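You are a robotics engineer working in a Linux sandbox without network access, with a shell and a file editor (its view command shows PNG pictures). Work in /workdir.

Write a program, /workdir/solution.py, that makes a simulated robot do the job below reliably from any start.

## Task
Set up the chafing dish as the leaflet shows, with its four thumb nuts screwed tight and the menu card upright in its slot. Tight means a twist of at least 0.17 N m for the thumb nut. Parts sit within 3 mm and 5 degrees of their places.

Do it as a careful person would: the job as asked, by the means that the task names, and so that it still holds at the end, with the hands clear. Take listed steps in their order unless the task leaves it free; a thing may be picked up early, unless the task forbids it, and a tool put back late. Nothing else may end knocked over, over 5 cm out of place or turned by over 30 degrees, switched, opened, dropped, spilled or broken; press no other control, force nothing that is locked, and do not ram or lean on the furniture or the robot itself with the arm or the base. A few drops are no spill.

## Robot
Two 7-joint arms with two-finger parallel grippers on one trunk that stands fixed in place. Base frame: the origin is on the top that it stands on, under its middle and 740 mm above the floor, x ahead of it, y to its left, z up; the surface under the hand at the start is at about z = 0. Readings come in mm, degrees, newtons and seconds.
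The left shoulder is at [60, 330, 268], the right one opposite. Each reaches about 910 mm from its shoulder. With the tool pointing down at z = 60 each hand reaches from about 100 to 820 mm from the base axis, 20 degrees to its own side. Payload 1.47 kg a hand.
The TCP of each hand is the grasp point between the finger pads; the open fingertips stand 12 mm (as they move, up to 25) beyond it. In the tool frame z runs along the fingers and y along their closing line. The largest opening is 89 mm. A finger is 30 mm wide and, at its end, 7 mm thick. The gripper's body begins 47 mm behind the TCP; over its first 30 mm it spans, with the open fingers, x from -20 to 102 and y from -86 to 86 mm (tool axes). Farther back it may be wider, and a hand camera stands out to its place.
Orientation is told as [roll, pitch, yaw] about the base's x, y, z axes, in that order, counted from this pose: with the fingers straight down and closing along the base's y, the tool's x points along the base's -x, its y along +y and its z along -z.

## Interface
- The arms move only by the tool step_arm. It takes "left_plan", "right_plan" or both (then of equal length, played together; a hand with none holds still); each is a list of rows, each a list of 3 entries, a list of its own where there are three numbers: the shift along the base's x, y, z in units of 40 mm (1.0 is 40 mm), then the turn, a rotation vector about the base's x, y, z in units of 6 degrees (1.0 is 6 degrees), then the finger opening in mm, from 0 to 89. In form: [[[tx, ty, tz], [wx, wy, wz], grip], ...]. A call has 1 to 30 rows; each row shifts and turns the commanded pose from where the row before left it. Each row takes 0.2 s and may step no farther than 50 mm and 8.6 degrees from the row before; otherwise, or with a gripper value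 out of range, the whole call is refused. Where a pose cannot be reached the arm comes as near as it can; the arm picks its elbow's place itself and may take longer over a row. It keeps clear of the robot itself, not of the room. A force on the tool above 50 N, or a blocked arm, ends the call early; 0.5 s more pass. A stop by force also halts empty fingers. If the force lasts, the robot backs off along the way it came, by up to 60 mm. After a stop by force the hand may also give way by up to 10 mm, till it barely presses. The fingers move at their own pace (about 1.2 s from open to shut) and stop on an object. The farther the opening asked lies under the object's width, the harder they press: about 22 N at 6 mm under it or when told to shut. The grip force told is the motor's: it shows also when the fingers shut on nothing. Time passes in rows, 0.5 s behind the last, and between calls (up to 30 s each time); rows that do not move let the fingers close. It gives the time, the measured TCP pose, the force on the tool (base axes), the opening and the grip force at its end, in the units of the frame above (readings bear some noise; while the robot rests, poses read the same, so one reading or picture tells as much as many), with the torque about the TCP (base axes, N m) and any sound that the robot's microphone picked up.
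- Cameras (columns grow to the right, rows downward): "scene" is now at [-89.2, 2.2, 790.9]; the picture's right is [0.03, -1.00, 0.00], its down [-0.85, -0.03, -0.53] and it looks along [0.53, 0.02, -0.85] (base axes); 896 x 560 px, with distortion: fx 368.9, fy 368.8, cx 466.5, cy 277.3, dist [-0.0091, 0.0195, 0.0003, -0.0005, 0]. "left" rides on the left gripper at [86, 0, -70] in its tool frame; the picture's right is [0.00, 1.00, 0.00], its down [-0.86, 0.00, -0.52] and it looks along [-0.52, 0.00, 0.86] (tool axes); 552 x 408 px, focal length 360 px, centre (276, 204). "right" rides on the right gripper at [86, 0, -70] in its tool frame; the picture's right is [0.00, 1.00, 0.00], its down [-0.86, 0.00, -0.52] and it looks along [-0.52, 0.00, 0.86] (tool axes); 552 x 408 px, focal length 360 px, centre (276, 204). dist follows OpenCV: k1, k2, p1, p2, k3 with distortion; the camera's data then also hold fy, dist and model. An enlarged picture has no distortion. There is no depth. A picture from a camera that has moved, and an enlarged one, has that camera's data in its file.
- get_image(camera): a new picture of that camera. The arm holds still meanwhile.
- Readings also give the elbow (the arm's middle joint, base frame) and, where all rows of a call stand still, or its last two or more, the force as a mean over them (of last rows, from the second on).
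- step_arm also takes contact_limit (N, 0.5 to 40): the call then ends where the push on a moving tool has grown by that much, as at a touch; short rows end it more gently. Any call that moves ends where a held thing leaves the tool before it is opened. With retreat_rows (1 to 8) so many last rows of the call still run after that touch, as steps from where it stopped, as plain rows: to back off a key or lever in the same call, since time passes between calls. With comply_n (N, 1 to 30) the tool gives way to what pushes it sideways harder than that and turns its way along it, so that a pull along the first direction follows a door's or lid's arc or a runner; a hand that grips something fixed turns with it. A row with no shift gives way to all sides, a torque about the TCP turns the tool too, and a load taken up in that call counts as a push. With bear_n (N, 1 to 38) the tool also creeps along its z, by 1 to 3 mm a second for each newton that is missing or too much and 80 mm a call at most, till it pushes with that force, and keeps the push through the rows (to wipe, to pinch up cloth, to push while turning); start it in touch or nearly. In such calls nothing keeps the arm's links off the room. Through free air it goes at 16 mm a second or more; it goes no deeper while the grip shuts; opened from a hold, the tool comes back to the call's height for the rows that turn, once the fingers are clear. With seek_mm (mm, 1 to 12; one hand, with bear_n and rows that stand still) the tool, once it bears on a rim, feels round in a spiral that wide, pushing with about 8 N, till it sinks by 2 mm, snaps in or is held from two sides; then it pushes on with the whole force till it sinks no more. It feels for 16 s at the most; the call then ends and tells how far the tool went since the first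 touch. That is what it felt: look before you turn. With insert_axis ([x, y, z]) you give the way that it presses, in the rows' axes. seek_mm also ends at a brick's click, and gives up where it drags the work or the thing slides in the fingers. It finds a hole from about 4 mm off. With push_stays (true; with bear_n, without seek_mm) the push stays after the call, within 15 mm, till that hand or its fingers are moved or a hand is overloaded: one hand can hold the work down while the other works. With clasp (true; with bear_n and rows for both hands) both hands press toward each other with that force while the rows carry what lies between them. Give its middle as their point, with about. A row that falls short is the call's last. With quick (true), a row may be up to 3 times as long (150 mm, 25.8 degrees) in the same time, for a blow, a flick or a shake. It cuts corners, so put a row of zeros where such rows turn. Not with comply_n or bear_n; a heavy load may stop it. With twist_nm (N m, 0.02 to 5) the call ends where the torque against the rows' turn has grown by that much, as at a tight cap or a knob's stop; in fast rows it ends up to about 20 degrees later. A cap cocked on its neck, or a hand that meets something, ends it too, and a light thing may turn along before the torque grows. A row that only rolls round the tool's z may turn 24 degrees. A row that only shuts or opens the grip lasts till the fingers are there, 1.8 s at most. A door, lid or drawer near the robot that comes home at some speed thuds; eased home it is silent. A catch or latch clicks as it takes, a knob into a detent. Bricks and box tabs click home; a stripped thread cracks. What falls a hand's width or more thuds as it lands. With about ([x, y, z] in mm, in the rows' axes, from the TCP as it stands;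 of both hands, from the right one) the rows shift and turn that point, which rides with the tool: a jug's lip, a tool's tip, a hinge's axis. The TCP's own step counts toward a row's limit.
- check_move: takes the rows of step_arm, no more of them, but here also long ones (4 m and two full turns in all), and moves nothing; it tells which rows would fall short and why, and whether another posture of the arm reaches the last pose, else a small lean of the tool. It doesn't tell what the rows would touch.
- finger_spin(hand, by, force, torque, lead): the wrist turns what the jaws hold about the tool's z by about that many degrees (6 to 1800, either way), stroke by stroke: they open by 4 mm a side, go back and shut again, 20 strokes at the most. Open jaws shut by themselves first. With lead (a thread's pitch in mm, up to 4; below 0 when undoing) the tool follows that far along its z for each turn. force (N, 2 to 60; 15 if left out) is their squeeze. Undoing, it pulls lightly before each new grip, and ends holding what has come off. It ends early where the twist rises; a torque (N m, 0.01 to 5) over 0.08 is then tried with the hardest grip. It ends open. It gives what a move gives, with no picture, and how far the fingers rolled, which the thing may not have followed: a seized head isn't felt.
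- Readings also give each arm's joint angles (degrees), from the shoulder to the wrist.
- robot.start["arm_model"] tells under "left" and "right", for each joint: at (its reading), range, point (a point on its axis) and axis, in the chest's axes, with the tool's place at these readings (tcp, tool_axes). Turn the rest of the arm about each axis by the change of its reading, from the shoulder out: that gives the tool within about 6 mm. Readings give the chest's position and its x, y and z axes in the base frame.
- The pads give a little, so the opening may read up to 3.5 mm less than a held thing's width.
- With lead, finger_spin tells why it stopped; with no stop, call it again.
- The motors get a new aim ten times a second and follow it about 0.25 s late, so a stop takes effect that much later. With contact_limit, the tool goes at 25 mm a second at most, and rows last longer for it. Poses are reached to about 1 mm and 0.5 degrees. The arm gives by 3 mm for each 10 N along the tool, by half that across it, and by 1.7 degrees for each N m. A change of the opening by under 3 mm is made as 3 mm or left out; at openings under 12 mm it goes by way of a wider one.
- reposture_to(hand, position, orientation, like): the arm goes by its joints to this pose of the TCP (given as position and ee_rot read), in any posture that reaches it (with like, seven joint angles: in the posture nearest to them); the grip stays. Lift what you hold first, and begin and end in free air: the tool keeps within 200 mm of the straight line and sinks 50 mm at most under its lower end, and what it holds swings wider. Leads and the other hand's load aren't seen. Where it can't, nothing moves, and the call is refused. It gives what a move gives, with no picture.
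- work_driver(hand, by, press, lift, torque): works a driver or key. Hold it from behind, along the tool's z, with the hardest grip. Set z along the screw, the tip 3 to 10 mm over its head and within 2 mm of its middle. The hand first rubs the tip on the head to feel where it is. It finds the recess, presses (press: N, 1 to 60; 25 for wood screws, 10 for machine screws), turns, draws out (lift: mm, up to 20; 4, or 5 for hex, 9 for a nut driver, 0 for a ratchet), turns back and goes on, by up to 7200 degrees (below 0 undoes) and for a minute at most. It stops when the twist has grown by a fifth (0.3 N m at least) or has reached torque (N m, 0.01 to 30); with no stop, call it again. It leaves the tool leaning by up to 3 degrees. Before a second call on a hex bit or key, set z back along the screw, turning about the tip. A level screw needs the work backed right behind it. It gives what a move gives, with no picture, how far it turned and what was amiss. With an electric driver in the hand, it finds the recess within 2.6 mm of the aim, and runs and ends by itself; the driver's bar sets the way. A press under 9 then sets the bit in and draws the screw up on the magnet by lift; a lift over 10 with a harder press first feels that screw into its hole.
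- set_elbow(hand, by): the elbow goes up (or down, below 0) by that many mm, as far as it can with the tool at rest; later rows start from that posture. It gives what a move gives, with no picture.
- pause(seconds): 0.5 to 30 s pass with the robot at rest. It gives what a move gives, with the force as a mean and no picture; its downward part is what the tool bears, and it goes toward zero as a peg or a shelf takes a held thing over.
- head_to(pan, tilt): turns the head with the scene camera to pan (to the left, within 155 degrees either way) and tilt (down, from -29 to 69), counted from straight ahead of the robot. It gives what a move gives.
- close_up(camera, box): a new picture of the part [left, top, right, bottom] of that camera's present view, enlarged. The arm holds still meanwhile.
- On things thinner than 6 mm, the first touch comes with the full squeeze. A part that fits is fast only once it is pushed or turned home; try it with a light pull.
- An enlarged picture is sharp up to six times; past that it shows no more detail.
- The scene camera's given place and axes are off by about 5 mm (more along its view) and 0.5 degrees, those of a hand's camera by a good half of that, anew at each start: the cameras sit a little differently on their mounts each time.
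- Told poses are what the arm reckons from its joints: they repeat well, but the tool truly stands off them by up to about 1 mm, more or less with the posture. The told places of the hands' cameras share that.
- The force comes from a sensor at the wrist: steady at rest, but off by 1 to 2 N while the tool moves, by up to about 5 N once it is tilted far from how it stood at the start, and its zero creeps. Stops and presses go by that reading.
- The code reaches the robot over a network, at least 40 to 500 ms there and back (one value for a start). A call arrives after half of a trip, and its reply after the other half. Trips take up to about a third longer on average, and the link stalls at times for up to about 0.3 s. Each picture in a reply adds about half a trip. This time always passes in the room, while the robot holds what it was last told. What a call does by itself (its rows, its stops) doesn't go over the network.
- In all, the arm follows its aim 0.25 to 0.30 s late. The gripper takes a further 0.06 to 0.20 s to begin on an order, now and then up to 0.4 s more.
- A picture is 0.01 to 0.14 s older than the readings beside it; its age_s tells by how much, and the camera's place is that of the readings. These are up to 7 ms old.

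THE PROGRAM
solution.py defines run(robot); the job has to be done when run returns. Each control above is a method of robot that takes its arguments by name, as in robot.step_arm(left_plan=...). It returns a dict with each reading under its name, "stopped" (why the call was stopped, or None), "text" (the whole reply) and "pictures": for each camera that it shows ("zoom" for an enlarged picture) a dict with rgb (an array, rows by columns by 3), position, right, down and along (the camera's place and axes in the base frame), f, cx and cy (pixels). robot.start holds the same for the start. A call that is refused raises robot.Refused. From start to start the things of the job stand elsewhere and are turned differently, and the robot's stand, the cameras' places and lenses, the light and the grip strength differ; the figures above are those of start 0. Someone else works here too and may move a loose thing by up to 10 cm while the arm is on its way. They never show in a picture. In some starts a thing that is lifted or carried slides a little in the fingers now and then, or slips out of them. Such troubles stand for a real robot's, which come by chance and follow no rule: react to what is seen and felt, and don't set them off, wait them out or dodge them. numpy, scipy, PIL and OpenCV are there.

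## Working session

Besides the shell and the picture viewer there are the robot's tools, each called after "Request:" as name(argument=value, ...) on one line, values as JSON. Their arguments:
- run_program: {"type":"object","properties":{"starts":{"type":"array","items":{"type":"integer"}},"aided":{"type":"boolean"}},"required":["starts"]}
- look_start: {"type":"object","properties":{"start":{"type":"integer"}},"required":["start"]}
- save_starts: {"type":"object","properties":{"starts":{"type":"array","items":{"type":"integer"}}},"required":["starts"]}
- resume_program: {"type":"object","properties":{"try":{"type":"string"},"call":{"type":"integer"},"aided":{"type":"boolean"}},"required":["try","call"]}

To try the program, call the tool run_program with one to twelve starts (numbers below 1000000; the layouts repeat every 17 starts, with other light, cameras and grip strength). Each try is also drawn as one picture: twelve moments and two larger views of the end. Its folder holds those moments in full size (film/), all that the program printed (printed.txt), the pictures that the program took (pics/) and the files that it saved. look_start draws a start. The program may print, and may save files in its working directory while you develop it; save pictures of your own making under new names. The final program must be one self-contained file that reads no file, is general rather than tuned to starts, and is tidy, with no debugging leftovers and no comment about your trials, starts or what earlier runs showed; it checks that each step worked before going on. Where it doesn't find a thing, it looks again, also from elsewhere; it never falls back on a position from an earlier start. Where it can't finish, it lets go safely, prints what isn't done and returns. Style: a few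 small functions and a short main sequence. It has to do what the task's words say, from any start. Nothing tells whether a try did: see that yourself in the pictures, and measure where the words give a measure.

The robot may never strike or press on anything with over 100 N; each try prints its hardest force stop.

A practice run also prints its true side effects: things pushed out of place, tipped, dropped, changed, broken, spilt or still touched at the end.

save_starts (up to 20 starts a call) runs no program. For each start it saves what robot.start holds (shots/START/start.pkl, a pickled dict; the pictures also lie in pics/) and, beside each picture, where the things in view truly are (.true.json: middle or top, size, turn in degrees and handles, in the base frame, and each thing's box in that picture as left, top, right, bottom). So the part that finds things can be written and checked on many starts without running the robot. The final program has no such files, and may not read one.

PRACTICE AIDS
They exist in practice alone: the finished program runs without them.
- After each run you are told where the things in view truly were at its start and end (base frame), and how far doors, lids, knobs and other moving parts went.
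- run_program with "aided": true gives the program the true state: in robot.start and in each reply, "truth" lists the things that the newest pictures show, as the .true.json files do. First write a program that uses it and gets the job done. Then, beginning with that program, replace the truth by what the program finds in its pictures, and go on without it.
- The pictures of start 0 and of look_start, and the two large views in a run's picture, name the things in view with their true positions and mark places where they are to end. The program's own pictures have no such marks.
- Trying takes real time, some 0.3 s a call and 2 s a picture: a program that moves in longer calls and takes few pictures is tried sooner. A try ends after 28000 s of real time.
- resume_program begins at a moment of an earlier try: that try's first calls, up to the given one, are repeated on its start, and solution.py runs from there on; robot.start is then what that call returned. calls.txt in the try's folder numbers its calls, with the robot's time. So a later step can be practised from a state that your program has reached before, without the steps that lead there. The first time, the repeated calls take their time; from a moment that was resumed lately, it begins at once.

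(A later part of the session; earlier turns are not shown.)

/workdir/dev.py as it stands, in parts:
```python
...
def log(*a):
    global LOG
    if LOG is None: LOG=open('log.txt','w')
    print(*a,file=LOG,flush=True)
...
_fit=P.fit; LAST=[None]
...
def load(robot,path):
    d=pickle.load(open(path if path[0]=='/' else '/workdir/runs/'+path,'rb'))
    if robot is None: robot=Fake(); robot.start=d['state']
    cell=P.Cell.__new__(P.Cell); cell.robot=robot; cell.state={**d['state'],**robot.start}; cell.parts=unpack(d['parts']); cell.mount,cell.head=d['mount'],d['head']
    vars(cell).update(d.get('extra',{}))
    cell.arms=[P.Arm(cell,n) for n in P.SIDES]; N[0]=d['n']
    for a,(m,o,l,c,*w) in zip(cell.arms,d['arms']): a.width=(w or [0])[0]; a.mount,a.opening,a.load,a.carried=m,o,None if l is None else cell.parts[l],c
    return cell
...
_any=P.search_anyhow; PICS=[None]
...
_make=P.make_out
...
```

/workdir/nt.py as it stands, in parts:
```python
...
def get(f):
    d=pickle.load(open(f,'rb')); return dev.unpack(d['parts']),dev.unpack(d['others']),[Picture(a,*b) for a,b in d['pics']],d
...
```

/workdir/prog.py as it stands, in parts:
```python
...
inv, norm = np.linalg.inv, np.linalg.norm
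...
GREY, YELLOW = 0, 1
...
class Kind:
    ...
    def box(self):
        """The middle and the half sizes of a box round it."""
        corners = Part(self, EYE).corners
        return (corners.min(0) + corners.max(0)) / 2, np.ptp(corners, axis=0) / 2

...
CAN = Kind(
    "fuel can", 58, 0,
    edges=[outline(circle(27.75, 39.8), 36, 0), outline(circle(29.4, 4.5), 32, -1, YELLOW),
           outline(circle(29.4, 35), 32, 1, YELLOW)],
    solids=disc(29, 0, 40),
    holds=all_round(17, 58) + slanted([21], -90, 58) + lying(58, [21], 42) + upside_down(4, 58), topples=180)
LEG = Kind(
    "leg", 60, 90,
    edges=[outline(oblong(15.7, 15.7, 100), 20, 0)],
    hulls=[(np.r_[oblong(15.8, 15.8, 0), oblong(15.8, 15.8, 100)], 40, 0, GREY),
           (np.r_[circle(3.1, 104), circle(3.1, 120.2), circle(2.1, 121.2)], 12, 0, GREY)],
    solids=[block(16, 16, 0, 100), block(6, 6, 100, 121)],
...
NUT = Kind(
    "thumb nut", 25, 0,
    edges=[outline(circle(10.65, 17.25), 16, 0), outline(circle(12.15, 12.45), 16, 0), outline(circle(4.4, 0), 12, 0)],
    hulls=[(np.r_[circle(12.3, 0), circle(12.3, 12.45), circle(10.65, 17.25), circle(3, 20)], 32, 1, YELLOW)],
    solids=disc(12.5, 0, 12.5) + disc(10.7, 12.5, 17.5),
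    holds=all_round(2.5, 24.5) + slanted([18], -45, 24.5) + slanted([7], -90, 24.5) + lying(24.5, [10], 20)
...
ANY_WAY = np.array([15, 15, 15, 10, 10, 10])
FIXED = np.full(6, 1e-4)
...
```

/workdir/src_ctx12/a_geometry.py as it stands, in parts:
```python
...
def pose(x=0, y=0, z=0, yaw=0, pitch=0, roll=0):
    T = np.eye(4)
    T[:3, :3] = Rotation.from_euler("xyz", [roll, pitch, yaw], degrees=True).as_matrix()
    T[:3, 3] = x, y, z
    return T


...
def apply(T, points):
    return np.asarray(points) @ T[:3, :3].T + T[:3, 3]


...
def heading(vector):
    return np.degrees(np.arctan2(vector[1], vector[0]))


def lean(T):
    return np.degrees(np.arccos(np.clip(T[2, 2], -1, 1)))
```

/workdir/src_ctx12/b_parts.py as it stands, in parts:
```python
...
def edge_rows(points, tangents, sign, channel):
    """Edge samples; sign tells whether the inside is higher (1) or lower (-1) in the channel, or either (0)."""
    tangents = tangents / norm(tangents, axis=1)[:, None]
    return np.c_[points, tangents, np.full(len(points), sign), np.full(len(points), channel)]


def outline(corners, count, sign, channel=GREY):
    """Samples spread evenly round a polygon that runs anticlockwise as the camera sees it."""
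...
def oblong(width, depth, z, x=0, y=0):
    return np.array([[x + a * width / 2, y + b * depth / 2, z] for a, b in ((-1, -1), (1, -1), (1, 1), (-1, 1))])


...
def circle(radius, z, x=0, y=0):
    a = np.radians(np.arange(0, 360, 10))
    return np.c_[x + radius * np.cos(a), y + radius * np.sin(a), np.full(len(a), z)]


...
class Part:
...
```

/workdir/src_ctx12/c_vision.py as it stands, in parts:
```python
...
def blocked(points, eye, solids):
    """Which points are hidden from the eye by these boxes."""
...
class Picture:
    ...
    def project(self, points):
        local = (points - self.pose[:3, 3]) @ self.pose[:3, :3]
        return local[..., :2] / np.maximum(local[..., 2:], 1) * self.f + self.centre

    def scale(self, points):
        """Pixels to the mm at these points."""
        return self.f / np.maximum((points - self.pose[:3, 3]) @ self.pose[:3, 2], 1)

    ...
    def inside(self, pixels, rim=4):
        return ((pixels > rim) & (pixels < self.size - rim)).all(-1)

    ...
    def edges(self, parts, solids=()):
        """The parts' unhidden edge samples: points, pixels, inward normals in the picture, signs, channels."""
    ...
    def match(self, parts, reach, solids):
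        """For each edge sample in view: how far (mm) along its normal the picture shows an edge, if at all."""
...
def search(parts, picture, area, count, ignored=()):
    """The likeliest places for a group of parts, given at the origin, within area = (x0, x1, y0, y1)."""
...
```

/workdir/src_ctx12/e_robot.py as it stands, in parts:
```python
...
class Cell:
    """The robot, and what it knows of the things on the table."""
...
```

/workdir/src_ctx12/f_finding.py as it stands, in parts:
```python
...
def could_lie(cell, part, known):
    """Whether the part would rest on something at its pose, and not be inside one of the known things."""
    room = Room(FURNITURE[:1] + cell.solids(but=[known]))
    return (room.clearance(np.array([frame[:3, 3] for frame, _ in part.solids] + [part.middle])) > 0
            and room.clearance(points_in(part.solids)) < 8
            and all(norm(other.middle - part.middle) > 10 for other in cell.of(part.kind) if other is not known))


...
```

```bash
cd /workdir && cat nt.py; cat > cr.py <<'E'
"""cr.py RUN:CALL ... : crops round the truth (or the found point) in the hand views of make_out records"""
import sys,glob,os
from nt import *
rows=[]; S=int(os.environ.get('S',200))
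for a in sys.argv[1:]:
    run,n,*xyz=a.split(':'); fs=sorted(glob.glob(f'runs/*_start{run}/o/*_make.pkl')); fs=[f for f in fs if f.split('/')[1]==fs[-1].split('/')[1]]
    f=[f for f in fs if int(f[-13:-9])<=int(n)][-1]
    parts,others,pics,d=get(f); p=np.array(list(map(float,xyz))) if xyz else np.array(min(d['truth'],key=lambda t:norm(t[0]-d['a'][0]))[0]); row=[]
    for pic in pics[1:4]:
        u,v=pic.project(p); r=pic.scale(p)*parts[0].kind.span*.65
        M=np.array([[S/2/r,0,S/2-u*S/2/r],[0,S/2/r,S/2-v*S/2/r]]); row.append(cv2.warpAffine(pic.im,M,(S,S),flags=cv2.INTER_CUBIC))
    row+=[row[0]*0]*(3-len(row)); im=np.hstack(row); cv2.putText(im,a[:8],(2,14),0,.5,(0,255,255),1); rows.append(im)
rows+=[rows[0]*0]*(len(rows)%2)
cv2.imwrite('v/a.png',np.vstack([np.hstack(rows[i:i+2]) for i in range(0,len(rows),2)]))
E
python cr.py 178:96 178:125 177:103 171:104 183:127 173:131
```

```text
import dev,glob,pickle,sys,cv2
import prog as P
from prog import *
def get(f):
    d=pickle.load(open(f,'rb')); return dev.unpack(d['parts']),dev.unpack(d['others']),[Picture(a,*b) for a,b in d['pics']],d
def model(r1=10.4,z1=17.5,r2=11.9,z2=12.7,rh=12.3,top=20):
    NUT.edges=[outline(circle(r1,z1),16,0),outline(circle(r2,z2),16,0),outline(circle(4.4,0),12,0)]
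    NUT.hulls=[(np.r_[circle(rh,0),circle(rh,z2),circle(r1,z1),circle(3,top)],32,1,YELLOW)]
if __name__=='__main__':
    model(); ims=[]
    fs=sorted(glob.glob('runs/028_start86/o/*_nut.pkl'))[4:9]+sorted(glob.glob('runs/031_start108/o/*_nut.pkl'))[4:7]
    for f in fs:
        parts,others,pics,d=get(f); r=dev._fit(parts,pics[:1],ON_TABLE,reach=6); n=parts[0].moved(r.move); im=pics[0].im
        dev.draw(im,pics[0],[n],(0,0,255)); cv2.putText(im,f'{f[-12:-8]} {r.quality:.2f}',(5,20),0,.7,(0,255,255),2); ims.append(cv2.resize(im,(420,310)))
    cv2.imwrite('v/a.png',np.vstack([np.hstack(ims[:4]),np.hstack(ims[4:8])]))
import json,os
def pic(run,n):
    calls=[l.split() for l in open(f'runs/{run}/calls.txt')]; pc=[int(c[0]) for c in calls if c[-1] in('close_up','get_image')]
    fs=sorted((f for f in glob.glob(f'runs/{run}/pics/*.png') if '/000_' not in f),key=lambda f:int(os.path.basename(f).split('_')[0])); f=fs[pc.index(n)]
    j=json.load(open(f[:-3]+'json')); j['rgb']=cv2.imread(f)[:,:,::-1]; return Picture(j)
```

View /workdir/v/a.png

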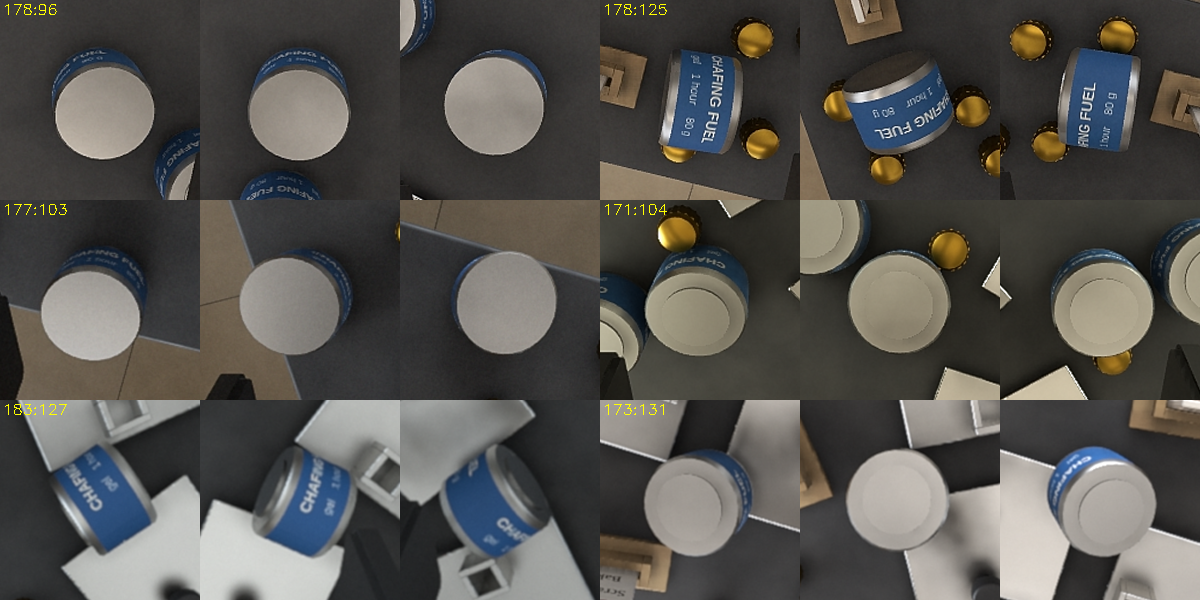

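```bash
cd /workdir && S=170 python cr.py 177:607 173:589 175:409:687:50:13 173:751 187:373:626:-9:13 171:847:753:237:14 178:456:456:90:12 177:581 183:559:714:289:9 171:653:703:292:9 180:768:718:-48:9 180:1332:308:-210:14
```

```text
(no output)
```

View /workdir/v/a.png

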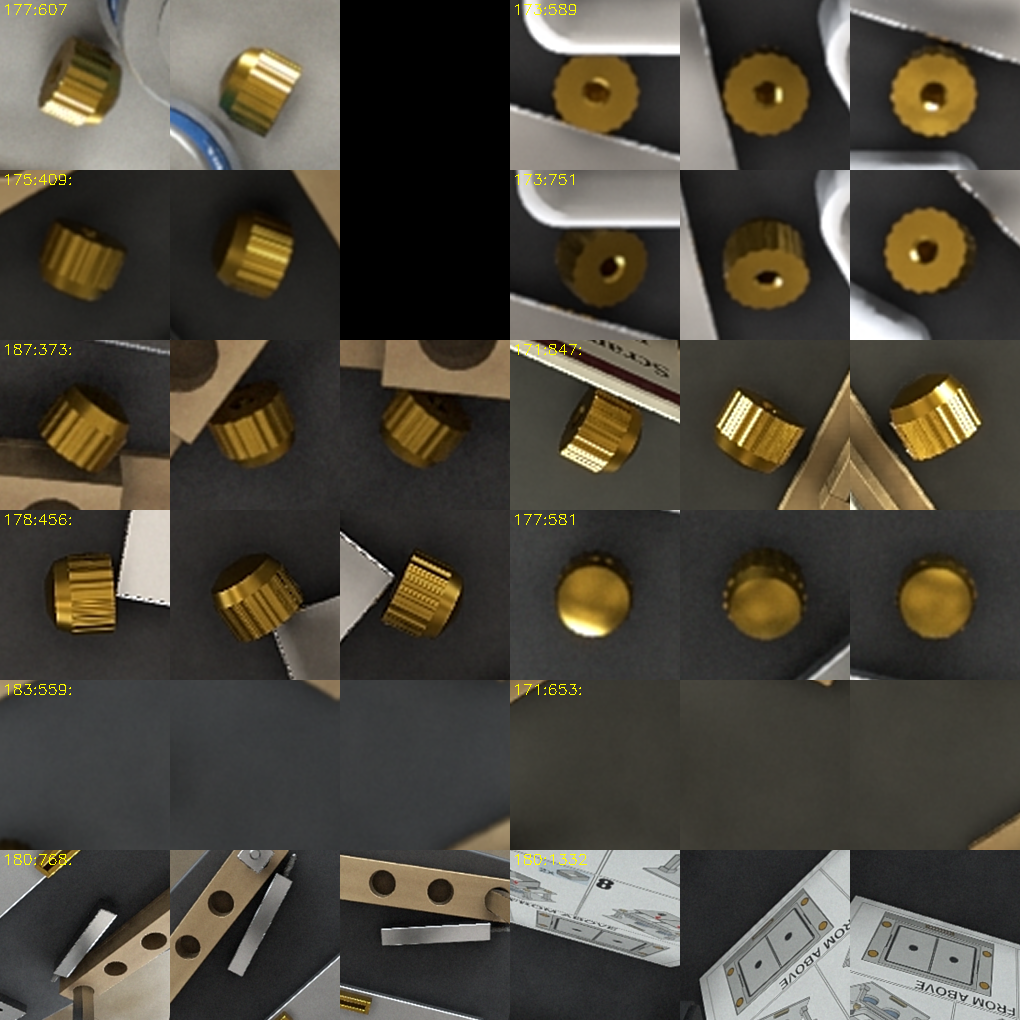

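```bash
cd /workdir && export OMP_NUM_THREADS=1 && cat > ds.py <<'E'
"""index of recorded make_out cases with a result"""
import re,glob,pickle,numpy as np
def cases(word):
    out=[]
    for lg in sorted(glob.glob('runs/*/log.txt')):
        d=lg[:-7]; fs=sorted(glob.glob(d+'o/*_make.pkl')); n=0
        if not fs: continue
        for l in open(lg):
            if l[0]=='#': n=int(l[1:].split()[0])
            if l.startswith('== MAKE') and word in l[:20] and 'NONE' not in l:
                m=re.search(r'q([\d.]+) \[([^\]]*)\] lean(\d+)',l); c=[f for f in fs if int(f[-13:-9])<=n]
                if m and c:
                    p=np.array(m[2].split(),float); t=re.search(r'truth \(\(([^)]*)\), ([-\d.]+), (\d+)',l)
                    tp=t and np.array(t[1].split(','),float)
                    out.append((c[-1],p,float(m[1]),int(m[3]),int(t[3]) if t and np.linalg.norm(tp-p)<(25 if word=='leg' else 12) else None,tp))
    return out
if __name__=='__main__':
    import sys,cv2,os
    from nt import *
    C=cases(sys.argv[1]); ims=[]; S=int(os.environ.get('S',90))
    for i,(f,p,q,l,t,_) in enumerate(C):
        parts,others,pics,d=get(f); row=[]
        for pic in (pics[1],pics[-1]):
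            u,v=pic.project(p); r=pic.scale(p)*parts[0].kind.span*.55
            row.append(cv2.warpAffine(pic.im,np.array([[S/2/r,0,S/2-u*S/2/r],[0,S/2/r,S/2-v*S/2/r]]),(S,S),flags=cv2.INTER_CUBIC))
        im=np.hstack(row); cv2.putText(im,f'{i} l{l} t{t if t is not None else ""}',(2,11),0,.4,(255,255,0),1); im[:,-2:]=0; ims.append(im)
    N=1300//(2*S); ims+=[ims[0]*0]*(-len(ims)%N); print(len(C))
    cv2.imwrite('v/a.png',np.vstack([np.hstack(ims[i:i+N]) for i in range(0,len(ims),N)]))
E
python ds.py nut
```

```text
55
```

View /workdir/v/a.png

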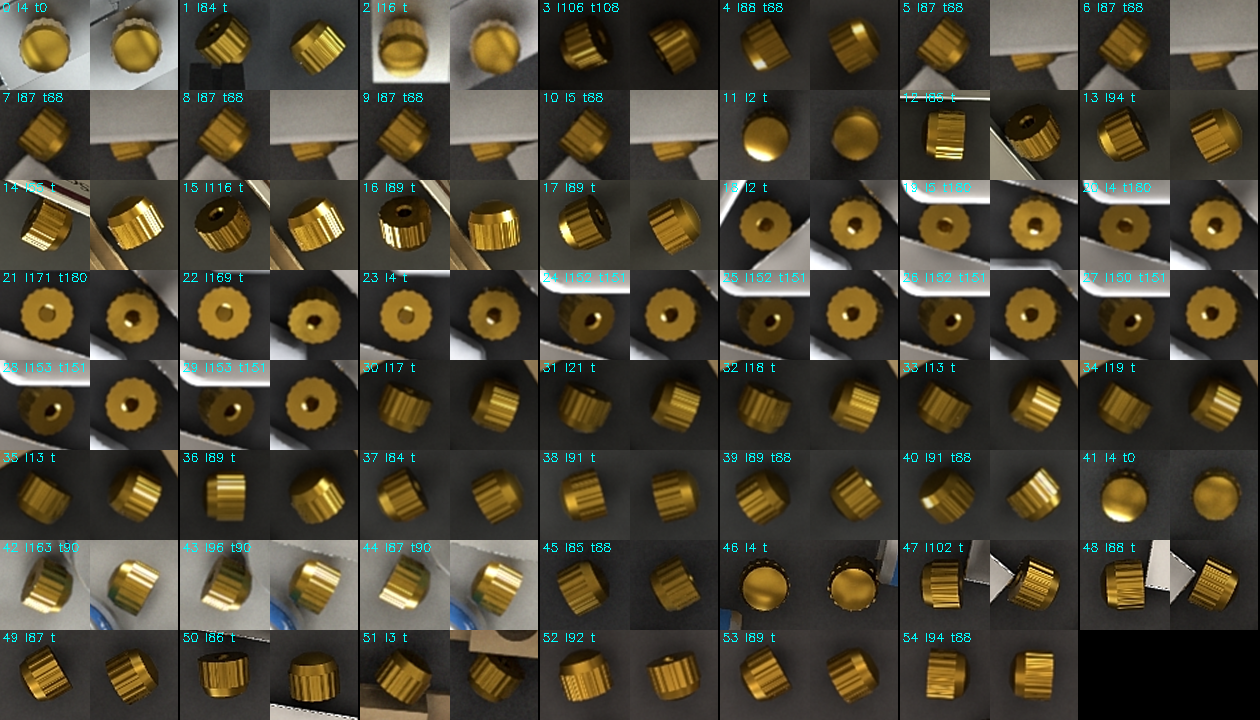

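```bash
cd /workdir && export OMP_NUM_THREADS=1 && cat > at.py <<'E'
from nt import *
from ds import cases
LAB={**{i:90 for i in range(55)},**{i:0 for i in(0,2,11,41,46)},**{i:180 for i in range(18,24)},**{i:151 for i in range(24,30)},3:108}
KN=np.vstack([circle(12.4,z) for z in (2.5,5,7.5,10)])
MARK=replace(NUT,edges=[edge_rows(KN,np.tile([0,0,1.],(len(KN),1)),0,GREY)]+[outline(circle(r,0),16,0) for r in(3.5,4.4)],hulls=[])
def grain(pic,part,solids):
    pts,pixels,normals,_,_=pic.edges([part],solids); ok=pic.inside(pixels); pixels,normals=pixels[ok],normals[ok]
    if not hasattr(pic,'g'): pic.g=np.dstack(np.gradient(np.log(pic.channels[GREY]+15))[::-1])
    g=pic.g[pixels[:,1].astype(int),pixels[:,0].astype(int)]
    a,b=abs((g*normals).sum(1)),abs((g*normals[:,::-1]*[1,-1]).sum(1))
    return (a-b)/(a+b+.03)
def one(i):
    f,p,q,l,t,_=C[i]; parts,others,pics,d=get(f); pics=pics[1:]; solids=[s for o in others for s in o.solids]; R=[]
    for tilt,yaw in [(0,0),(180,0)]+list(product((45,90,140),range(0,360,30))):
        T=pose(*p,yaw,tilt)@pose(*-NUT.box[0])
        r=dev._fit([Part(NUT,T)],pics,ANY_WAY,pose(*p),solids,3); T=r.move@T
        g=np.concatenate([grain(pic,Part(MARK,T),solids) for pic in pics])
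        R.append((r.quality,g.sum()/len(pics),len(g)/len(pics),lean(T),heading(T[:3,2]),*Part(NUT,T).middle))
    return np.array(R)
C=cases('nut')
if __name__=='__main__':
    from multiprocessing import Pool
    pickle.dump(Pool(2).map(one,range(55)),open('/tmp/at.pkl','wb'))
E
time python at.py; cat > at2.py <<'E'
from at import *
A=pickle.load(open('/tmp/at.pkl','rb'))
for w,b in product((0,.003,.006,.012,.025,.05),(0,.1,.2,.3)):
    M=[]
    for i,R in enumerate(A):
        s=R[:,0]+w*(R[:,1]-b*R[:,2]); good=abs(R[:,3]-LAB[i])<15
        M.append(s[good].max()-s[abs(R[:,3]-LAB[i])>25].max() if good.any() else -9)
    M=np.array(M); print(w,b,(M<0).sum(),np.where(M<0)[0],np.sort(M)[:8].round(2))
E
python at2.py
```

```text
0 0 7 [ 2  3 20 21 32 34 42] [-0.1  -0.04 -0.04 -0.02 -0.01 -0.01 -0.    0.01]
0 0.1 7 [ 2  3 20 21 32 34 42] [-0.1  -0.04 -0.04 -0.02 -0.01 -0.01 -0.    0.01]
0 0.2 7 [ 2  3 20 21 32 34 42] [-0.1  -0.04 -0.04 -0.02 -0.01 -0.01 -0.    0.01]
0 0.3 7 [ 2  3 20 21 32 34 42] [-0.1  -0.04 -0.04 -0.02 -0.01 -0.01 -0.    0.01]
0.003 0 2 [2 3] [-0.05 -0.01  0.    0.    0.01  0.01  0.01  0.02]
0.003 0.1 4 [ 2  3 20 21] [-0.04 -0.01 -0.01 -0.    0.    0.    0.01  0.03]
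0.003 0.2 6 [ 0  2  3 20 21 23] [-0.03 -0.02 -0.01 -0.01 -0.01 -0.    0.02  0.02]
0.003 0.3 6 [ 0  2  3 20 21 23] [-0.04 -0.03 -0.02 -0.02 -0.01 -0.    0.01  0.02]
0.006 0 3 [ 0  2 23] [-0.07 -0.01 -0.    0.    0.01  0.02  0.03  0.04]
0.006 0.1 3 [ 0  2 23] [-0.07 -0.02 -0.01  0.    0.01  0.02  0.02  0.03]
0.006 0.2 5 [ 0  2 20 21 23] [-0.07 -0.05 -0.02 -0.01 -0.01  0.01  0.03  0.04]
0.006 0.3 5 [ 0  2 20 21 23] [-0.07 -0.06 -0.04 -0.03 -0.02  0.01  0.01  0.04]
0.012 0 4 [ 0  2 11 23] [-0.2  -0.12 -0.11 -0.04  0.05  0.06  0.07  0.09]
0.012 0.1 4 [ 0  2 11 23] [-0.19 -0.12 -0.1  -0.09  0.01  0.07  0.07  0.08]
0.012 0.2 5 [ 0  2 11 20 23] [-0.18 -0.17 -0.11 -0.09 -0.03  0.02  0.05  0.06]
0.012 0.3 6 [ 0  2 11 20 21 23] [-0.25 -0.18 -0.1  -0.09 -0.08 -0.05  0.    0.01]
0.025 0 6 [ 0  2 11 23 41 46] [-0.47 -0.39 -0.38 -0.2  -0.09 -0.05  0.11  0.17]
0.025 0.1 6 [ 0  2 11 23 41 46] [-0.45 -0.38 -0.36 -0.32 -0.03 -0.02  0.04  0.13]
0.025 0.2 8 [ 0  2 11 19 20 21 23 46] [-0.46 -0.44 -0.37 -0.34 -0.06 -0.03 -0.02 -0.  ]
0.025 0.3 10 [ 0  2 11 18 19 20 21 22 23 46] [-0.63 -0.42 -0.36 -0.32 -0.16 -0.16 -0.14 -0.08]
0.05 0 6 [ 0  2 11 23 41 46] [-0.99 -0.92 -0.89 -0.56 -0.44 -0.29  0.08  0.21]
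0.05 0.1 7 [ 0  2 11 20 23 41 46] [-0.96 -0.89 -0.85 -0.79 -0.35 -0.24 -0.09  0.07]
0.05 0.2 11 [ 0  2 11 18 19 20 21 22 23 41 46] [-1.03 -0.93 -0.87 -0.82 -0.26 -0.26 -0.2  -0.18]
0.05 0.3 11 [ 0  2 11 18 19 20 21 22 23 41 46] [-1.37 -0.9  -0.84 -0.78 -0.5  -0.48 -0.43 -0.33]
real	0m30.483s
user	0m57.412s
sys	0m0.321s
```

```bash
cd /workdir && export OMP_NUM_THREADS=1 && cat > at3.py <<'E'
from at import *
A=pickle.load(open('/tmp/at.pkl','rb'))
SETS=[[edge_rows(KN,np.tile([0,0,1.],(len(KN),1)),0,GREY)],[outline(circle(r,0),24,0) for r in(3,3.7,4.4)],[outline(circle(10.65,17.25),36,0)]]
def one(i):
    f=C[i][0]; parts,others,pics,d=get(f); pics=pics[1:]; solids=[s for o in others for s in o.solids]; out=[]
    for pic in pics:
        L=np.log(pic.channels[GREY]+15); pic.g=np.dstack(np.gradient(L-cv2.GaussianBlur(L,(0,0),2))[::-1])
    for r in A[i]:
        T=pose(*r[5:8],r[4],r[3])@pose(*-NUT.box[0]); row=[]
        for e in SETS:
            g=np.concatenate([grain(pic,Part(replace(MARK,edges=e),T),solids) for pic in pics]); row+=[g.sum()/len(pics),len(g)/len(pics)]
        out.append(row)
    return np.c_[A[i],out]
from multiprocessing import Pool
B=Pool(2).map(one,range(55)); pickle.dump(B,open('/tmp/at3.pkl','wb'))
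for w,h,c,b in product((.006,.012,.02),(1,),(0,1),(0,.1,.2)):
    M=[]
    for i,R in enumerate(B):
        s=R[:,0]+w*(R[:,8::2]-b*R[:,9::2])@[1,h,c]; good=abs(R[:,3]-LAB[i])<18
        M.append(s[good].max()-s[abs(R[:,3]-LAB[i])>25].max() if good.any() else -9)
    M=np.array(M); print(w,h,c,b,np.argsort(M)[:6],np.sort(M)[:8].round(2))
E
python at3.py
```

```text
0.006 1 0 0 [ 2 11  0 41 46 31] [-0.06 -0.03 -0.02  0.02  0.04  0.05  0.06  0.08]
0.006 1 0 0.1 [ 2 11  0 41 20 46] [-0.04 -0.01  0.    0.04  0.05  0.06  0.07  0.07]
0.006 1 0 0.2 [ 2 20 11 23  0 22] [-0.03 -0.01  0.01  0.01  0.02  0.02  0.02  0.02]
0.006 1 1 0 [ 2 20  0 23 22 11] [-0.01  0.04  0.05  0.05  0.06  0.06  0.06  0.07]
0.006 1 1 0.1 [ 2 20 23 19 18 21] [0.01 0.01 0.02 0.04 0.04 0.04 0.06 0.06]
0.006 1 1 0.2 [20 23 19 18 21  2] [-0.02 -0.    0.01  0.01  0.01  0.02  0.03  0.07]
0.012 1 0 0 [11  0  2 41 46 31] [-0.18 -0.17 -0.17 -0.13 -0.12  0.08  0.08  0.1 ]
0.012 1 0 0.1 [11  2  0 41 46 22] [-0.15 -0.14 -0.13 -0.1  -0.08  0.04  0.05  0.06]
0.012 1 0 0.2 [ 2 11  0 23 41 19] [-0.12 -0.11 -0.1  -0.08 -0.06 -0.05 -0.04 -0.04]
0.012 1 1 0 [ 2  0 46 11 19 22] [-0.06 -0.04 -0.01 -0.01  0.04  0.05  0.07  0.09]
0.012 1 1 0.1 [ 2  0 19 23 46 11] [-0.04 -0.02  0.01  0.01  0.01  0.02  0.03  0.04]
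0.012 1 1 0.2 [19 23 20 22  2  0] [-0.06 -0.05 -0.04 -0.02 -0.01  0.    0.02  0.04]
0.02 1 0 0 [11  0 46 41  2 19] [-0.39 -0.37 -0.36 -0.34 -0.31  0.03  0.08  0.16]
0.02 1 0 0.1 [11  0 46 41  2 22] [-0.33 -0.31 -0.3  -0.28 -0.26 -0.05 -0.01  0.02]
0.02 1 0 0.2 [11  0 46  2 41 19] [-0.28 -0.25 -0.24 -0.24 -0.22 -0.2  -0.2  -0.17]
0.02 1 1 0 [46  0  2 11 19 22] [-0.18 -0.16 -0.14 -0.09 -0.05  0.03  0.03  0.09]
0.02 1 1 0.1 [46  0  2 19 11 22] [-0.14 -0.12 -0.1  -0.06 -0.06 -0.05  0.    0.05]
0.02 1 1 0.2 [19 23 22 46  0  2] [-0.16 -0.15 -0.12 -0.11 -0.08 -0.05 -0.05 -0.02]
```

```bash
cd /workdir && export OMP_NUM_THREADS=1 && sed -i 's/ok=pic.inside(pixels);/ok=pic.inside(pixels)\&(norm(pixels-pic.project(part.middle),axis=1)<9*pic.scale(part.middle));/' at.py && sed -i 's/product((.006,.012,.02),(1,),(0,1),(0,.1,.2))/product((.012,.025,.05),(1,.5),(0,),(0,.1,.2))/' at3.py && python at3.py && sed -i 's/L-cv2.GaussianBlur(L,(0,0),2)/L/' at3.py && echo && python at3.py
```

```text
0.012 1 0 0 [ 2  0 11 34 41 31] [-0.03  0.01  0.04  0.07  0.08  0.08  0.11  0.12]
0.012 1 0 0.1 [ 2  0  3 11 34 20] [0.01 0.02 0.09 0.1  0.11 0.12 0.12 0.13]
0.012 1 0 0.2 [ 0  2  3 20 22 21] [0.02 0.02 0.02 0.03 0.04 0.04 0.06 0.07]
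0.012 0.5 0 0 [ 2  0 31 34 11 32] [-0.01  0.02  0.07  0.08  0.08  0.08  0.09  0.09]
0.012 0.5 0 0.1 [ 2  0 21 20  3 18] [0.01 0.02 0.05 0.06 0.07 0.08 0.09 0.09]
0.012 0.5 0 0.2 [21 20  3  0  2 18] [0.   0.01 0.02 0.02 0.02 0.04 0.05 0.05]
0.025 1 0 0 [ 2  0 11 41 46 22] [-0.12 -0.12 -0.05 -0.02 -0.01  0.17  0.18  0.19]
0.025 1 0 0.1 [ 2  0 11 41 46 22] [-0.03 -0.01  0.07  0.1   0.11  0.17  0.25  0.25]
0.025 1 0 0.2 [22  0  2 20 11 19] [-0.01  0.03  0.04  0.07  0.1   0.11  0.12  0.12]
0.025 0.5 0 0 [ 2  0 11 41 46 22] [-0.08 -0.05  0.02  0.04  0.07  0.12  0.15  0.17]
0.025 0.5 0 0.1 [ 2  0 11 22 20 21] [0.   0.02 0.1  0.11 0.12 0.14 0.14 0.15]
0.025 0.5 0 0.2 [22  0 20  2 21 18] [0.02 0.03 0.03 0.04 0.05 0.07 0.08 0.09]
0.05 1 0 0 [ 0  2 46 11 41 47] [-0.38 -0.3  -0.27 -0.23 -0.21  0.23  0.27  0.28]
0.05 1 0 0.1 [ 0  2 46 11 41 22] [-0.16 -0.11 -0.02  0.    0.02  0.25  0.38  0.38]
0.05 1 0 0.2 [22  0  2 11 19 20] [-0.12  0.04  0.07  0.1   0.15  0.15  0.17  0.18]
0.05 0.5 0 0 [ 0  2 46 41 11 22] [-0.24 -0.22 -0.11 -0.1  -0.09  0.18  0.18  0.34]
0.05 0.5 0 0.1 [ 0  2 46 11 41 22] [-0.05 -0.05  0.09  0.1   0.1   0.13  0.25  0.25]
0.05 0.5 0 0.2 [22  0  2 20 11 19] [-0.07  0.04  0.07  0.07  0.1   0.11  0.12  0.13]

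0.012 1 0 0 [11  2  0 37 31 41] [-0.05 -0.05 -0.04  0.04  0.04  0.06  0.08  0.1 ]
0.012 1 0 0.1 [ 2 11  0 20 37 21] [0.   0.01 0.02 0.05 0.08 0.08 0.08 0.08]
0.012 1 0 0.2 [20 21  0  2  3 22] [-0.04 -0.01  0.02  0.02  0.04  0.05  0.06  0.07]
0.012 0.5 0 0 [ 2 11  0 31 32 21] [-0.02  0.01  0.02  0.03  0.03  0.06  0.07  0.09]
0.012 0.5 0 0.1 [ 2  0 21 20 31 32] [0.02 0.02 0.02 0.02 0.05 0.05 0.06 0.06]
0.012 0.5 0 0.2 [21 20  0  3  2 18] [-0.02 -0.02  0.02  0.02  0.02  0.05  0.06  0.06]
0.025 1 0 0 [11  0  2 41 46 37] [-0.25 -0.23 -0.16 -0.07 -0.04 -0.04  0.11  0.12]
0.025 1 0 0.1 [11  2  0 37 41 20] [-0.13 -0.05 -0.03  0.05  0.08  0.11  0.16  0.18]
0.025 1 0 0.2 [20 11 22 21  0  2] [-0.07 -0.01  0.01  0.03  0.03  0.04  0.1   0.11]
0.025 0.5 0 0 [11  2  0 41 32 37] [-0.11 -0.11 -0.07  0.01  0.07  0.09  0.09  0.1 ]
0.025 0.5 0 0.1 [ 2 11  0 20 21 22] [-0.02 -0.01  0.03  0.05  0.08  0.12  0.12  0.13]
0.025 0.5 0 0.2 [20 21 22  0  2 11] [-0.04 -0.01  0.03  0.03  0.05  0.08  0.08  0.09]
0.05 1 0 0 [11  0  2 46 41 37] [-0.62 -0.61 -0.39 -0.34 -0.32 -0.18  0.13  0.15]
0.05 1 0 0.1 [11  0  2 41 37 46] [-0.38 -0.2  -0.16 -0.01 -0.01  0.07  0.23  0.27]
0.05 1 0 0.2 [11 20 22  2  0 26] [-0.15 -0.13 -0.1   0.03  0.05  0.07  0.09  0.15]
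0.05 0.5 0 0 [11  0  2 41 46 37] [-0.35 -0.29 -0.27 -0.15 -0.1   0.08  0.16  0.16]
0.05 0.5 0 0.1 [11  2  0 41 20 46] [-0.16 -0.1  -0.05  0.08  0.11  0.12  0.15  0.15]
0.05 0.5 0 0.2 [20 22 21 11  0  2] [-0.07 -0.05  0.03  0.04  0.05  0.07  0.08  0.11]
```

```bash
cd /workdir && export OMP_NUM_THREADS=1 && cat > cn.py <<'E'
from nt import *
from ds import cases
C=cases('can'); ims=[]
for i,(f,p,q,l,t,_) in enumerate(C):
    parts,others,pics,d=get(f); solids=[s for o in others for s in o.solids]; R=[]
    for tilt,yaw in [(0,0),(180,0)]+list(product((45,90,140),range(0,360,30))):
        T=pose(*p,yaw,tilt)@pose(*-CAN.box[0]); r=dev._fit([Part(CAN,T)],pics[1:],ANY_WAY,pose(*p),solids,6); R.append((r.quality,r.move@T))
    q,T=max(R,key=itemgetter(0)); row=[]; sc=[]
    for pic in pics:
        G=np.array([np.c_[29.4*np.cos(a:=np.radians(np.arange(0,360,1.5))),29.4*np.sin(a),a*0+z] for z in np.arange(40,0,-.75)]); W=apply(T,G.reshape(-1,3))
        n=(G*[1,1,0]).reshape(-1,3)@T[:3,:3].T/29.4; e=pic.pose[:3,3]-W; vis=((n*e).sum(1)/norm(e,axis=1)>.15)&~blocked(W,pic.pose[:3,3],solids+pic.fingers)
        uv=(pic.project(W)-.5).astype('f').reshape(*G.shape[:2],2); row.append(cv2.remap(pic.im,uv,None,1)*vis.reshape(*G.shape[:2],1).astype('u1'))
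    row+=[row[0]*0]*(4-len(row)); im=np.hstack(row[:4]); cv2.putText(im,f'{i} q{q:.2f} l{lean(T):.0f} t{t}',(2,11),0,.4,(0,255,255),1); ims.append(im)
    C[i]+=(T,)
pickle.dump(C,open('/tmp/cn.pkl','wb')); print(len(C)); cv2.imwrite('v/a.png',np.vstack(ims))
E
python cn.py
```

```text
13
```

View /workdir/v/a.png

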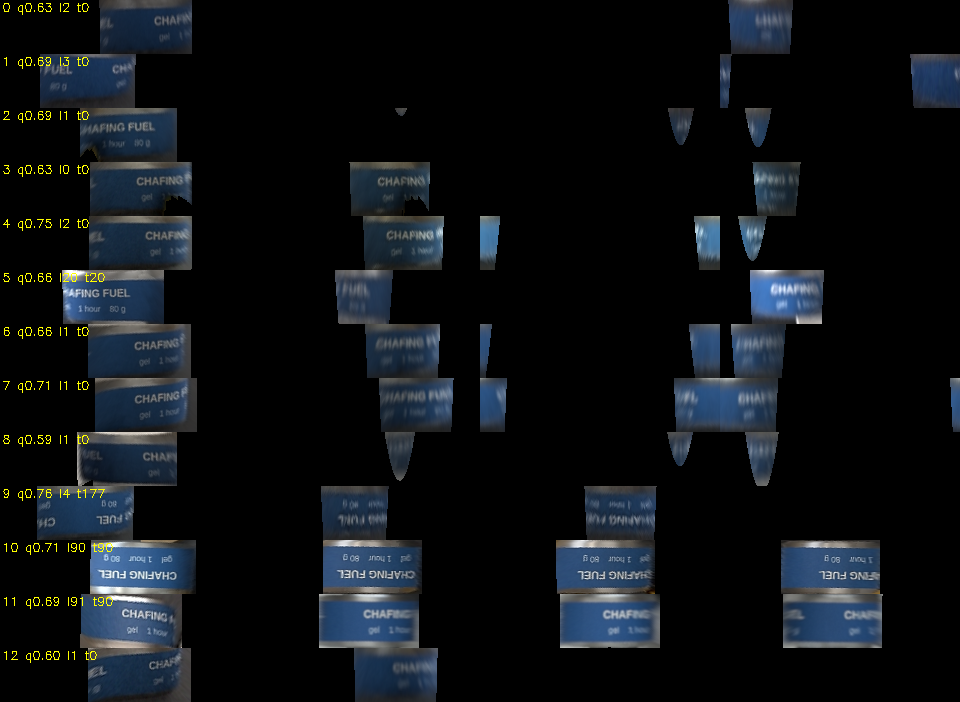

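```bash
cd /workdir && export OMP_NUM_THREADS=1 && cat > gr.py <<'E'
from nt import *
from ds import cases
def strokes(radius,levels):
    pts=np.vstack([circle(radius,z) for z in levels]); return edge_rows(pts,np.tile([0,0,1.],(len(pts),1)),0,GREY)
def grain(pic,part,marks,solids,face=.5):
    rows=np.vstack(marks); T=part.pose; points,tangents=apply(T,rows[:,:3]),rows[:,3:6]@T[:3,:3].T
    out=np.cross(tangents,np.cross(points-part.middle,tangents)); view=pic.pose[:3,3]-points
    pixels=pic.project(points); along=pic.project(points+tangents)-pixels; along/=norm(along,axis=1)[:,None]+1e-9
    ok=((out*view).sum(1)>face*norm(out,axis=1)*norm(view,axis=1))&pic.inside(pixels)&~blocked(points,pic.pose[:3,3],pic.fingers+solids)
    if not hasattr(pic,'g'):
        L=np.log(pic.channels[GREY]+15); pic.g=np.dstack(np.gradient(L-cv2.GaussianBlur(L,(0,0),2))[::-1])
    g=pic.g[pixels[ok,1].astype(int),pixels[ok,0].astype(int)]; along=along[ok]
    b,a=abs((g*along).sum(1)),abs((g*along[:,::-1]*[1,-1]).sum(1))
    return ((a-b)/(a+b+.03)-.15).sum()
if __name__=='__main__':
  for i,(f,p,q,l,t,_,T) in enumerate(pickle.load(open('/tmp/cn.pkl','rb'))):
    parts,others,pics,d=get(f); solids=[s for o in others for s in o.solids]
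    lab=[strokes(29.4,[z]) for z in(23,24,25,26,27)]
    for k,r in enumerate(lab): r[:,:3]=apply(pose(yaw=2*k),r[:,:3])
    print(i,t,*[np.round([grain(pic,Part(CAN,T),m,solids)-grain(pic,Part(CAN,T@pose(z=39.5,roll=180)),m,solids) for pic in pics],1) for m in(lab,*[[outline(circle(r,41),36,0)] for r in(19,20)])])
E
python gr.py; S=110 python ds.py leg
```

```text
0 0 [0. 0. 0. 0.] [ 6.1 -2.5 -1.8  3.3] [ 5.1 -3.3 -2.1  1.6]
1 0 [-0.  0.  0.  0.] [ 2.7 -2.9 -5.   0.7] [ 1.8 -3.7 -6.5  1.5]
2 0 [5.5 0.  0.  0. ] [ 6.7 -0.4 -3.3  0. ] [ 3.3 -0.9 -2.5  0. ]
3 0 [2.8 0.  0.  0. ] [ 7.8  2.2 -0.3  1.1] [ 6.8  4.5 -0.4  3.4]
4 0 [-1.7  0.   0.   0. ] [4.9 2.9 2.6 1.3] [ 6.8  2.9  3.7 -0. ]
5 20 [3.5 0.  0.  0. ] [2.4 3.6 2.1 2.8] [ 2.9  4.7 -3.4  3.9]
6 0 [-0.2  0.   0.   0. ] [5.  4.1 0.3 1.3] [4.3 5.9 0.6 0.4]
7 0 [4.1 0.  0.  0. ] [4.1 3.6 3.7 4.1] [4.2 4.  4.5 1.1]
8 0 [2.5 0.  0.  0. ] [4.5 0.9 0.3 2.3] [ 4.9 -0.6 -1.5  1.1]
9 177 [0. 0. 0. 0.] [-2.8 -2.  -3.  -5.2] [-2.7 -3.5 -3.4 -4.7]
10 90 [-2.6 -0.6  4.9 -0.4] [-3.6  4.9 -2.4  0.4] [-2.3  4.5 -2.5  1.9]
11 90 [10.8  7.7  3.2  1.3] [2.4 0.8 1.6 3.2] [ 2.1 -0.8 -0.5  1. ]
12 0 [0.2 0.  0.  0. ] [ 4.9  5.2 -4.  -2.2] [ 3.6  4.  -1.5 -1.3]
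45
```

View /workdir/v/a.png

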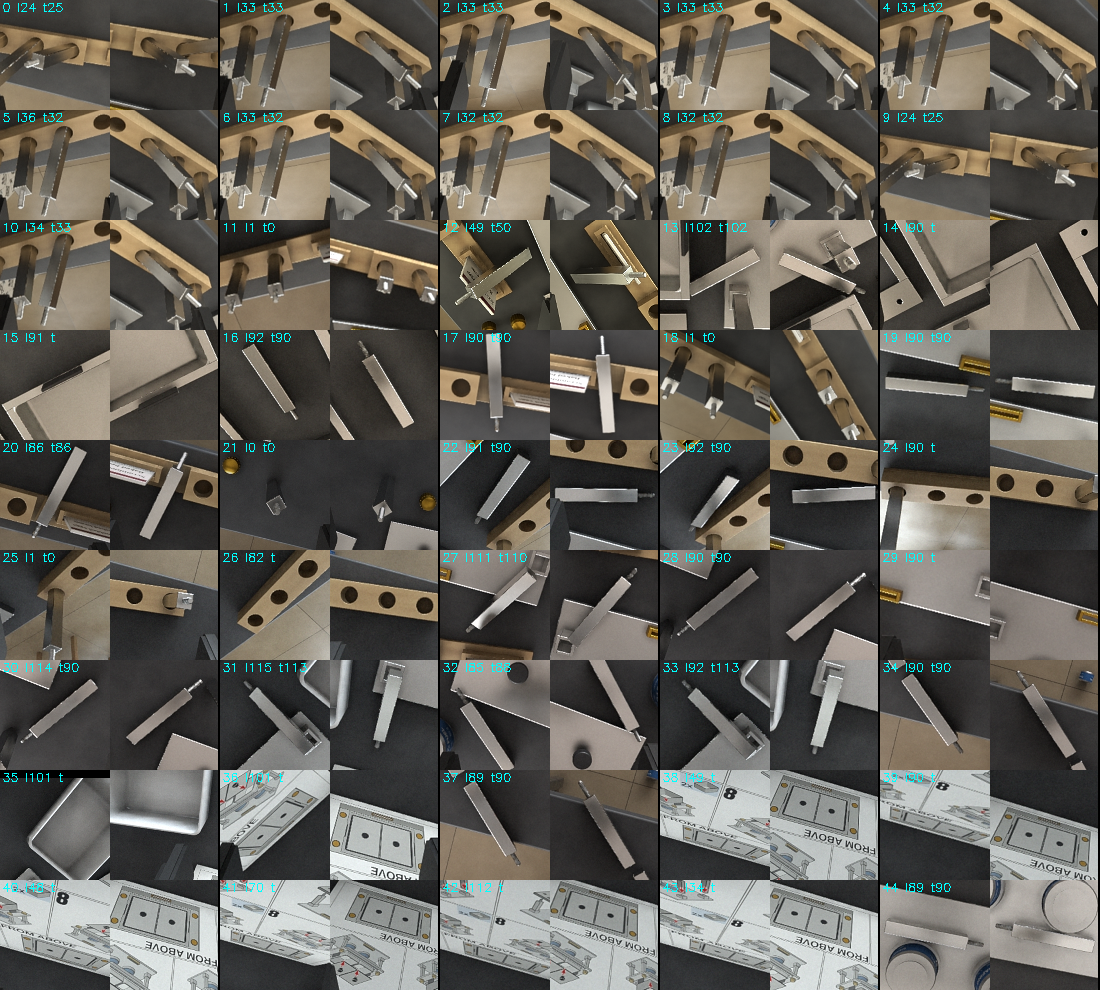

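```bash
cd /workdir && export OMP_NUM_THREADS=1 && cat > lgt.py <<'E'
from nt import *
from ds import cases
import os
C=cases('leg'); PH=[14,15,24,26,29,35,36,38,39,40,41,42,43]
def cand(i):
    f=C[i][0]; parts,others,pics,d=get(f); solids=[s for o in others for s in o.solids]; R=[]
    cell=P.Cell.__new__(P.Cell); cell.parts=parts+others
    for T in dev._any(LEG,pics,d['a'][0]):
        r=dev._fit([Part(LEG,T)],pics[1:],ANY_WAY,solids=solids,reach=7)
        if r.quality>.4 and could_lie(cell,Part(LEG,r.move@T),parts[0]): R.append((r.quality,r.move@T))
    return R
if __name__=='__main__':
    from multiprocessing import Pool
    if not os.path.exists('/tmp/lg.pkl'): pickle.dump(Pool(2).map(cand,range(len(C)),1),open('/tmp/lg.pkl','wb'))
    STUD=replace(LEG,edges=[],hulls=[(np.r_[circle(3.1,104),circle(3.1,120.2),circle(2.1,121.2)],24,0,GREY)])
    ENDS=replace(LEG,edges=[outline(oblong(15.8,15.8,z),24,0) for z in(0,100)],hulls=[])
    for i,R in enumerate(pickle.load(open('/tmp/lg.pkl','rb'))):
        if not R or 1<i<9: continue
        parts,others,pics,d=get(C[i][0]); solids=[s for o in others for s in o.solids]; q,T=max(R,key=itemgetter(0))
        def hit(k,T):
            m=[pic.match([Part(k,T)],1.5,solids) for pic in pics[1:]]; h=np.concatenate([a[3]&(abs(a[2])<1.1) for a in m]); return f'{h.sum()/(len(h)+3):.2f}'
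        print(i,'PH' if i in PH else '  ',f'q{q:.2f} l{lean(T):.0f}/{C[i][4]}',hit(STUD,T),hit(STUD,T@pose(z=100,roll=180)),hit(ENDS,T),[round(dev._fit([Part(LEG,T)],[p],FIXED,solids=solids,reach=1).quality,2) for p in pics[1:]])
E
time python lgt.py | sed 's/np.float64//g'; cat > cn2.py <<'E'
from nt import *
for i,(f,p,q,l,t,_,T) in enumerate(pickle.load(open('/tmp/cn.pkl','rb'))):
    parts,others,pics,d=get(f); solids=[s for o in others for s in o.solids]; out=[]
    for pic in pics:
        ring=np.vstack([apply(pose(yaw=2*z),circle(29.4,z)) for z in range(23,28)]); V=[]; ok=True
        for U in (T,T@np.array([[1,0,0,0],[0,1,0,0],[0,0,-1,39.5],[0,0,0,1]])):
            W=apply(U,ring); n=(ring*[1,1,0])@T[:3,:3].T/29.4; e=pic.pose[:3,3]-W; px=pic.project(W)
            ok=ok&((n*e).sum(1)/norm(e,axis=1)>.25)&~blocked(W,pic.pose[:3,3],solids+pic.fingers)&pic.inside(px); px=px.astype(int).clip(0,pic.size-1); V.append(pic.channels[YELLOW,px[:,1],px[:,0]])
        out.append((V[0]-V[1])[ok].sum())
    print(i,t,np.round(out,1))
E
python cn2.py
```

```text
0    q0.79 l24/25 0.85 0.00 0.81 [(0.76), (0.81), (0.76)]
1    q0.69 l34/33 0.81 0.18 0.56 [(0.68), (0.71), (0.64)]
9    q0.79 l24/25 0.89 0.00 0.84 [(0.77), (0.77), (0.75)]
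10    q0.70 l34/33 0.81 0.46 0.56 [(0.67), (0.72), (0.64)]
11    q0.76 l1/0 0.77 0.00 0.81 [(0.75), (0.74), (0.72)]
12    q0.78 l49/50 0.81 0.33 0.83 [(0.74), (0.68), (0.78)]
13    q0.71 l102/102 0.45 0.00 0.44 [(0.56), (0.67), (0.61)]
14 PH q0.55 l90/None 0.14 0.00 0.52 [(0.6), (0.51), (0.43)]
16    q0.82 l92/90 0.65 0.01 0.74 [(0.68), (0.82), (0.84)]
17    q0.79 l90/90 0.52 0.04 0.77 [(0.9), (0.67), (0.74)]
18    q0.68 l1/0 0.91 0.00 0.81 [(0.68), (0.67), (0.62)]
19    q0.73 l90/90 0.59 0.00 0.61 [(0.69), (0.82), (0.57)]
20    q0.73 l87/86 0.43 0.11 0.80 [(0.71), (0.75), (0.59)]
21    q0.75 l0/0 0.87 0.01 0.75 [(0.82), (0.64), (0.61)]
22    q0.78 l91/90 0.57 0.11 0.65 [(0.64), (0.76), (0.79)]
23    q0.67 l92/90 0.15 0.58 0.82 [(0.44), (0.79), (0.74)]
24 PH q0.45 l90/None 0.35 0.04 0.24 [(0.35), (0.36), (0.44)]
25    q0.50 l1/0 0.45 0.06 0.29 [(0.21), (0.54), (0.6)]
26 PH q0.44 l82/None 0.44 0.03 0.39 [(0.33), (0.43), (0.5)]
27    q0.70 l111/110 0.76 0.42 0.77 [(0.63), (0.59), (0.78)]
28    q0.77 l91/90 0.56 0.14 0.81 [(0.79), (0.81), (0.58)]
29 PH q0.52 l90/None 0.54 0.01 0.36 [(0.55), (0.5), (0.5)]
30    q0.57 l114/90 0.27 0.07 0.50 [(0.8), (0.47), (0.34)]
31    q0.68 l115/113 0.59 0.11 0.82 [(0.56), (0.59), (0.79)]
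32    q0.46 l90/88 0.16 0.00 0.45 [(0.4), (0.45), (0.48)]
33    q0.60 l99/113 0.42 0.12 0.71 [(0.48), (0.39), (0.73)]
34    q0.83 l90/90 0.73 0.13 0.75 [(0.71), (0.88), (0.8)]
35 PH q0.43 l88/None 0.17 0.40 0.52 [(0.49), (0.33), (0.45)]
36 PH q0.62 l96/None 0.00 0.09 0.56 [(0.61), (0.42), (0.53)]
37    q0.81 l89/90 0.73 0.20 0.63 [(0.8), (0.67), (0.76)]
38 PH q0.64 l50/None 0.88 0.00 0.58 [(0.56), (0.73), (0.56)]
39 PH q0.76 l90/None 0.67 0.07 0.50 [(0.73), (0.71), (0.63)]
40 PH q0.61 l46/None 0.81 0.00 0.69 [(0.69), (0.72), (0.42)]
41 PH q0.68 l89/None 0.47 0.06 0.36 [(0.72), (0.56), (0.62)]
42 PH q0.72 l34/None 0.79 0.00 0.74 [(0.57), (0.62), (0.66)]
43 PH q0.72 l38/None 0.78 0.00 0.72 [(0.65), (0.72), (0.62)]
44    q0.78 l89/90 0.89 0.00 0.78 [(0.73), (0.8), (0.73)]
0 0 [3.6 0.  0.  0.9]
1 0 [0.9 0.  0.  0. ]
2 0 [6.3 0.  0.  0. ]
3 0 [2.4 3.  0.  0. ]
4 0 [4.9 4.1 0.  0. ]
5 20 [5.8 0.  0.  4.2]
6 0 [4.8 4.6 0.  0. ]
7 0 [4.8 4.1 0.3 2. ]
8 0 [2.7 0.  0.  0. ]
9 177 [-4.  -2.3 -3.9  0. ]
10 90 [-7.1 -8.3 -7.  -4.6]
11 90 [4.4 6.1 6.2 6.5]
12 0 [1.6 3.4 0.  0. ]
real	1m7.126s
user	2m7.085s
sys	0m1.396s
```

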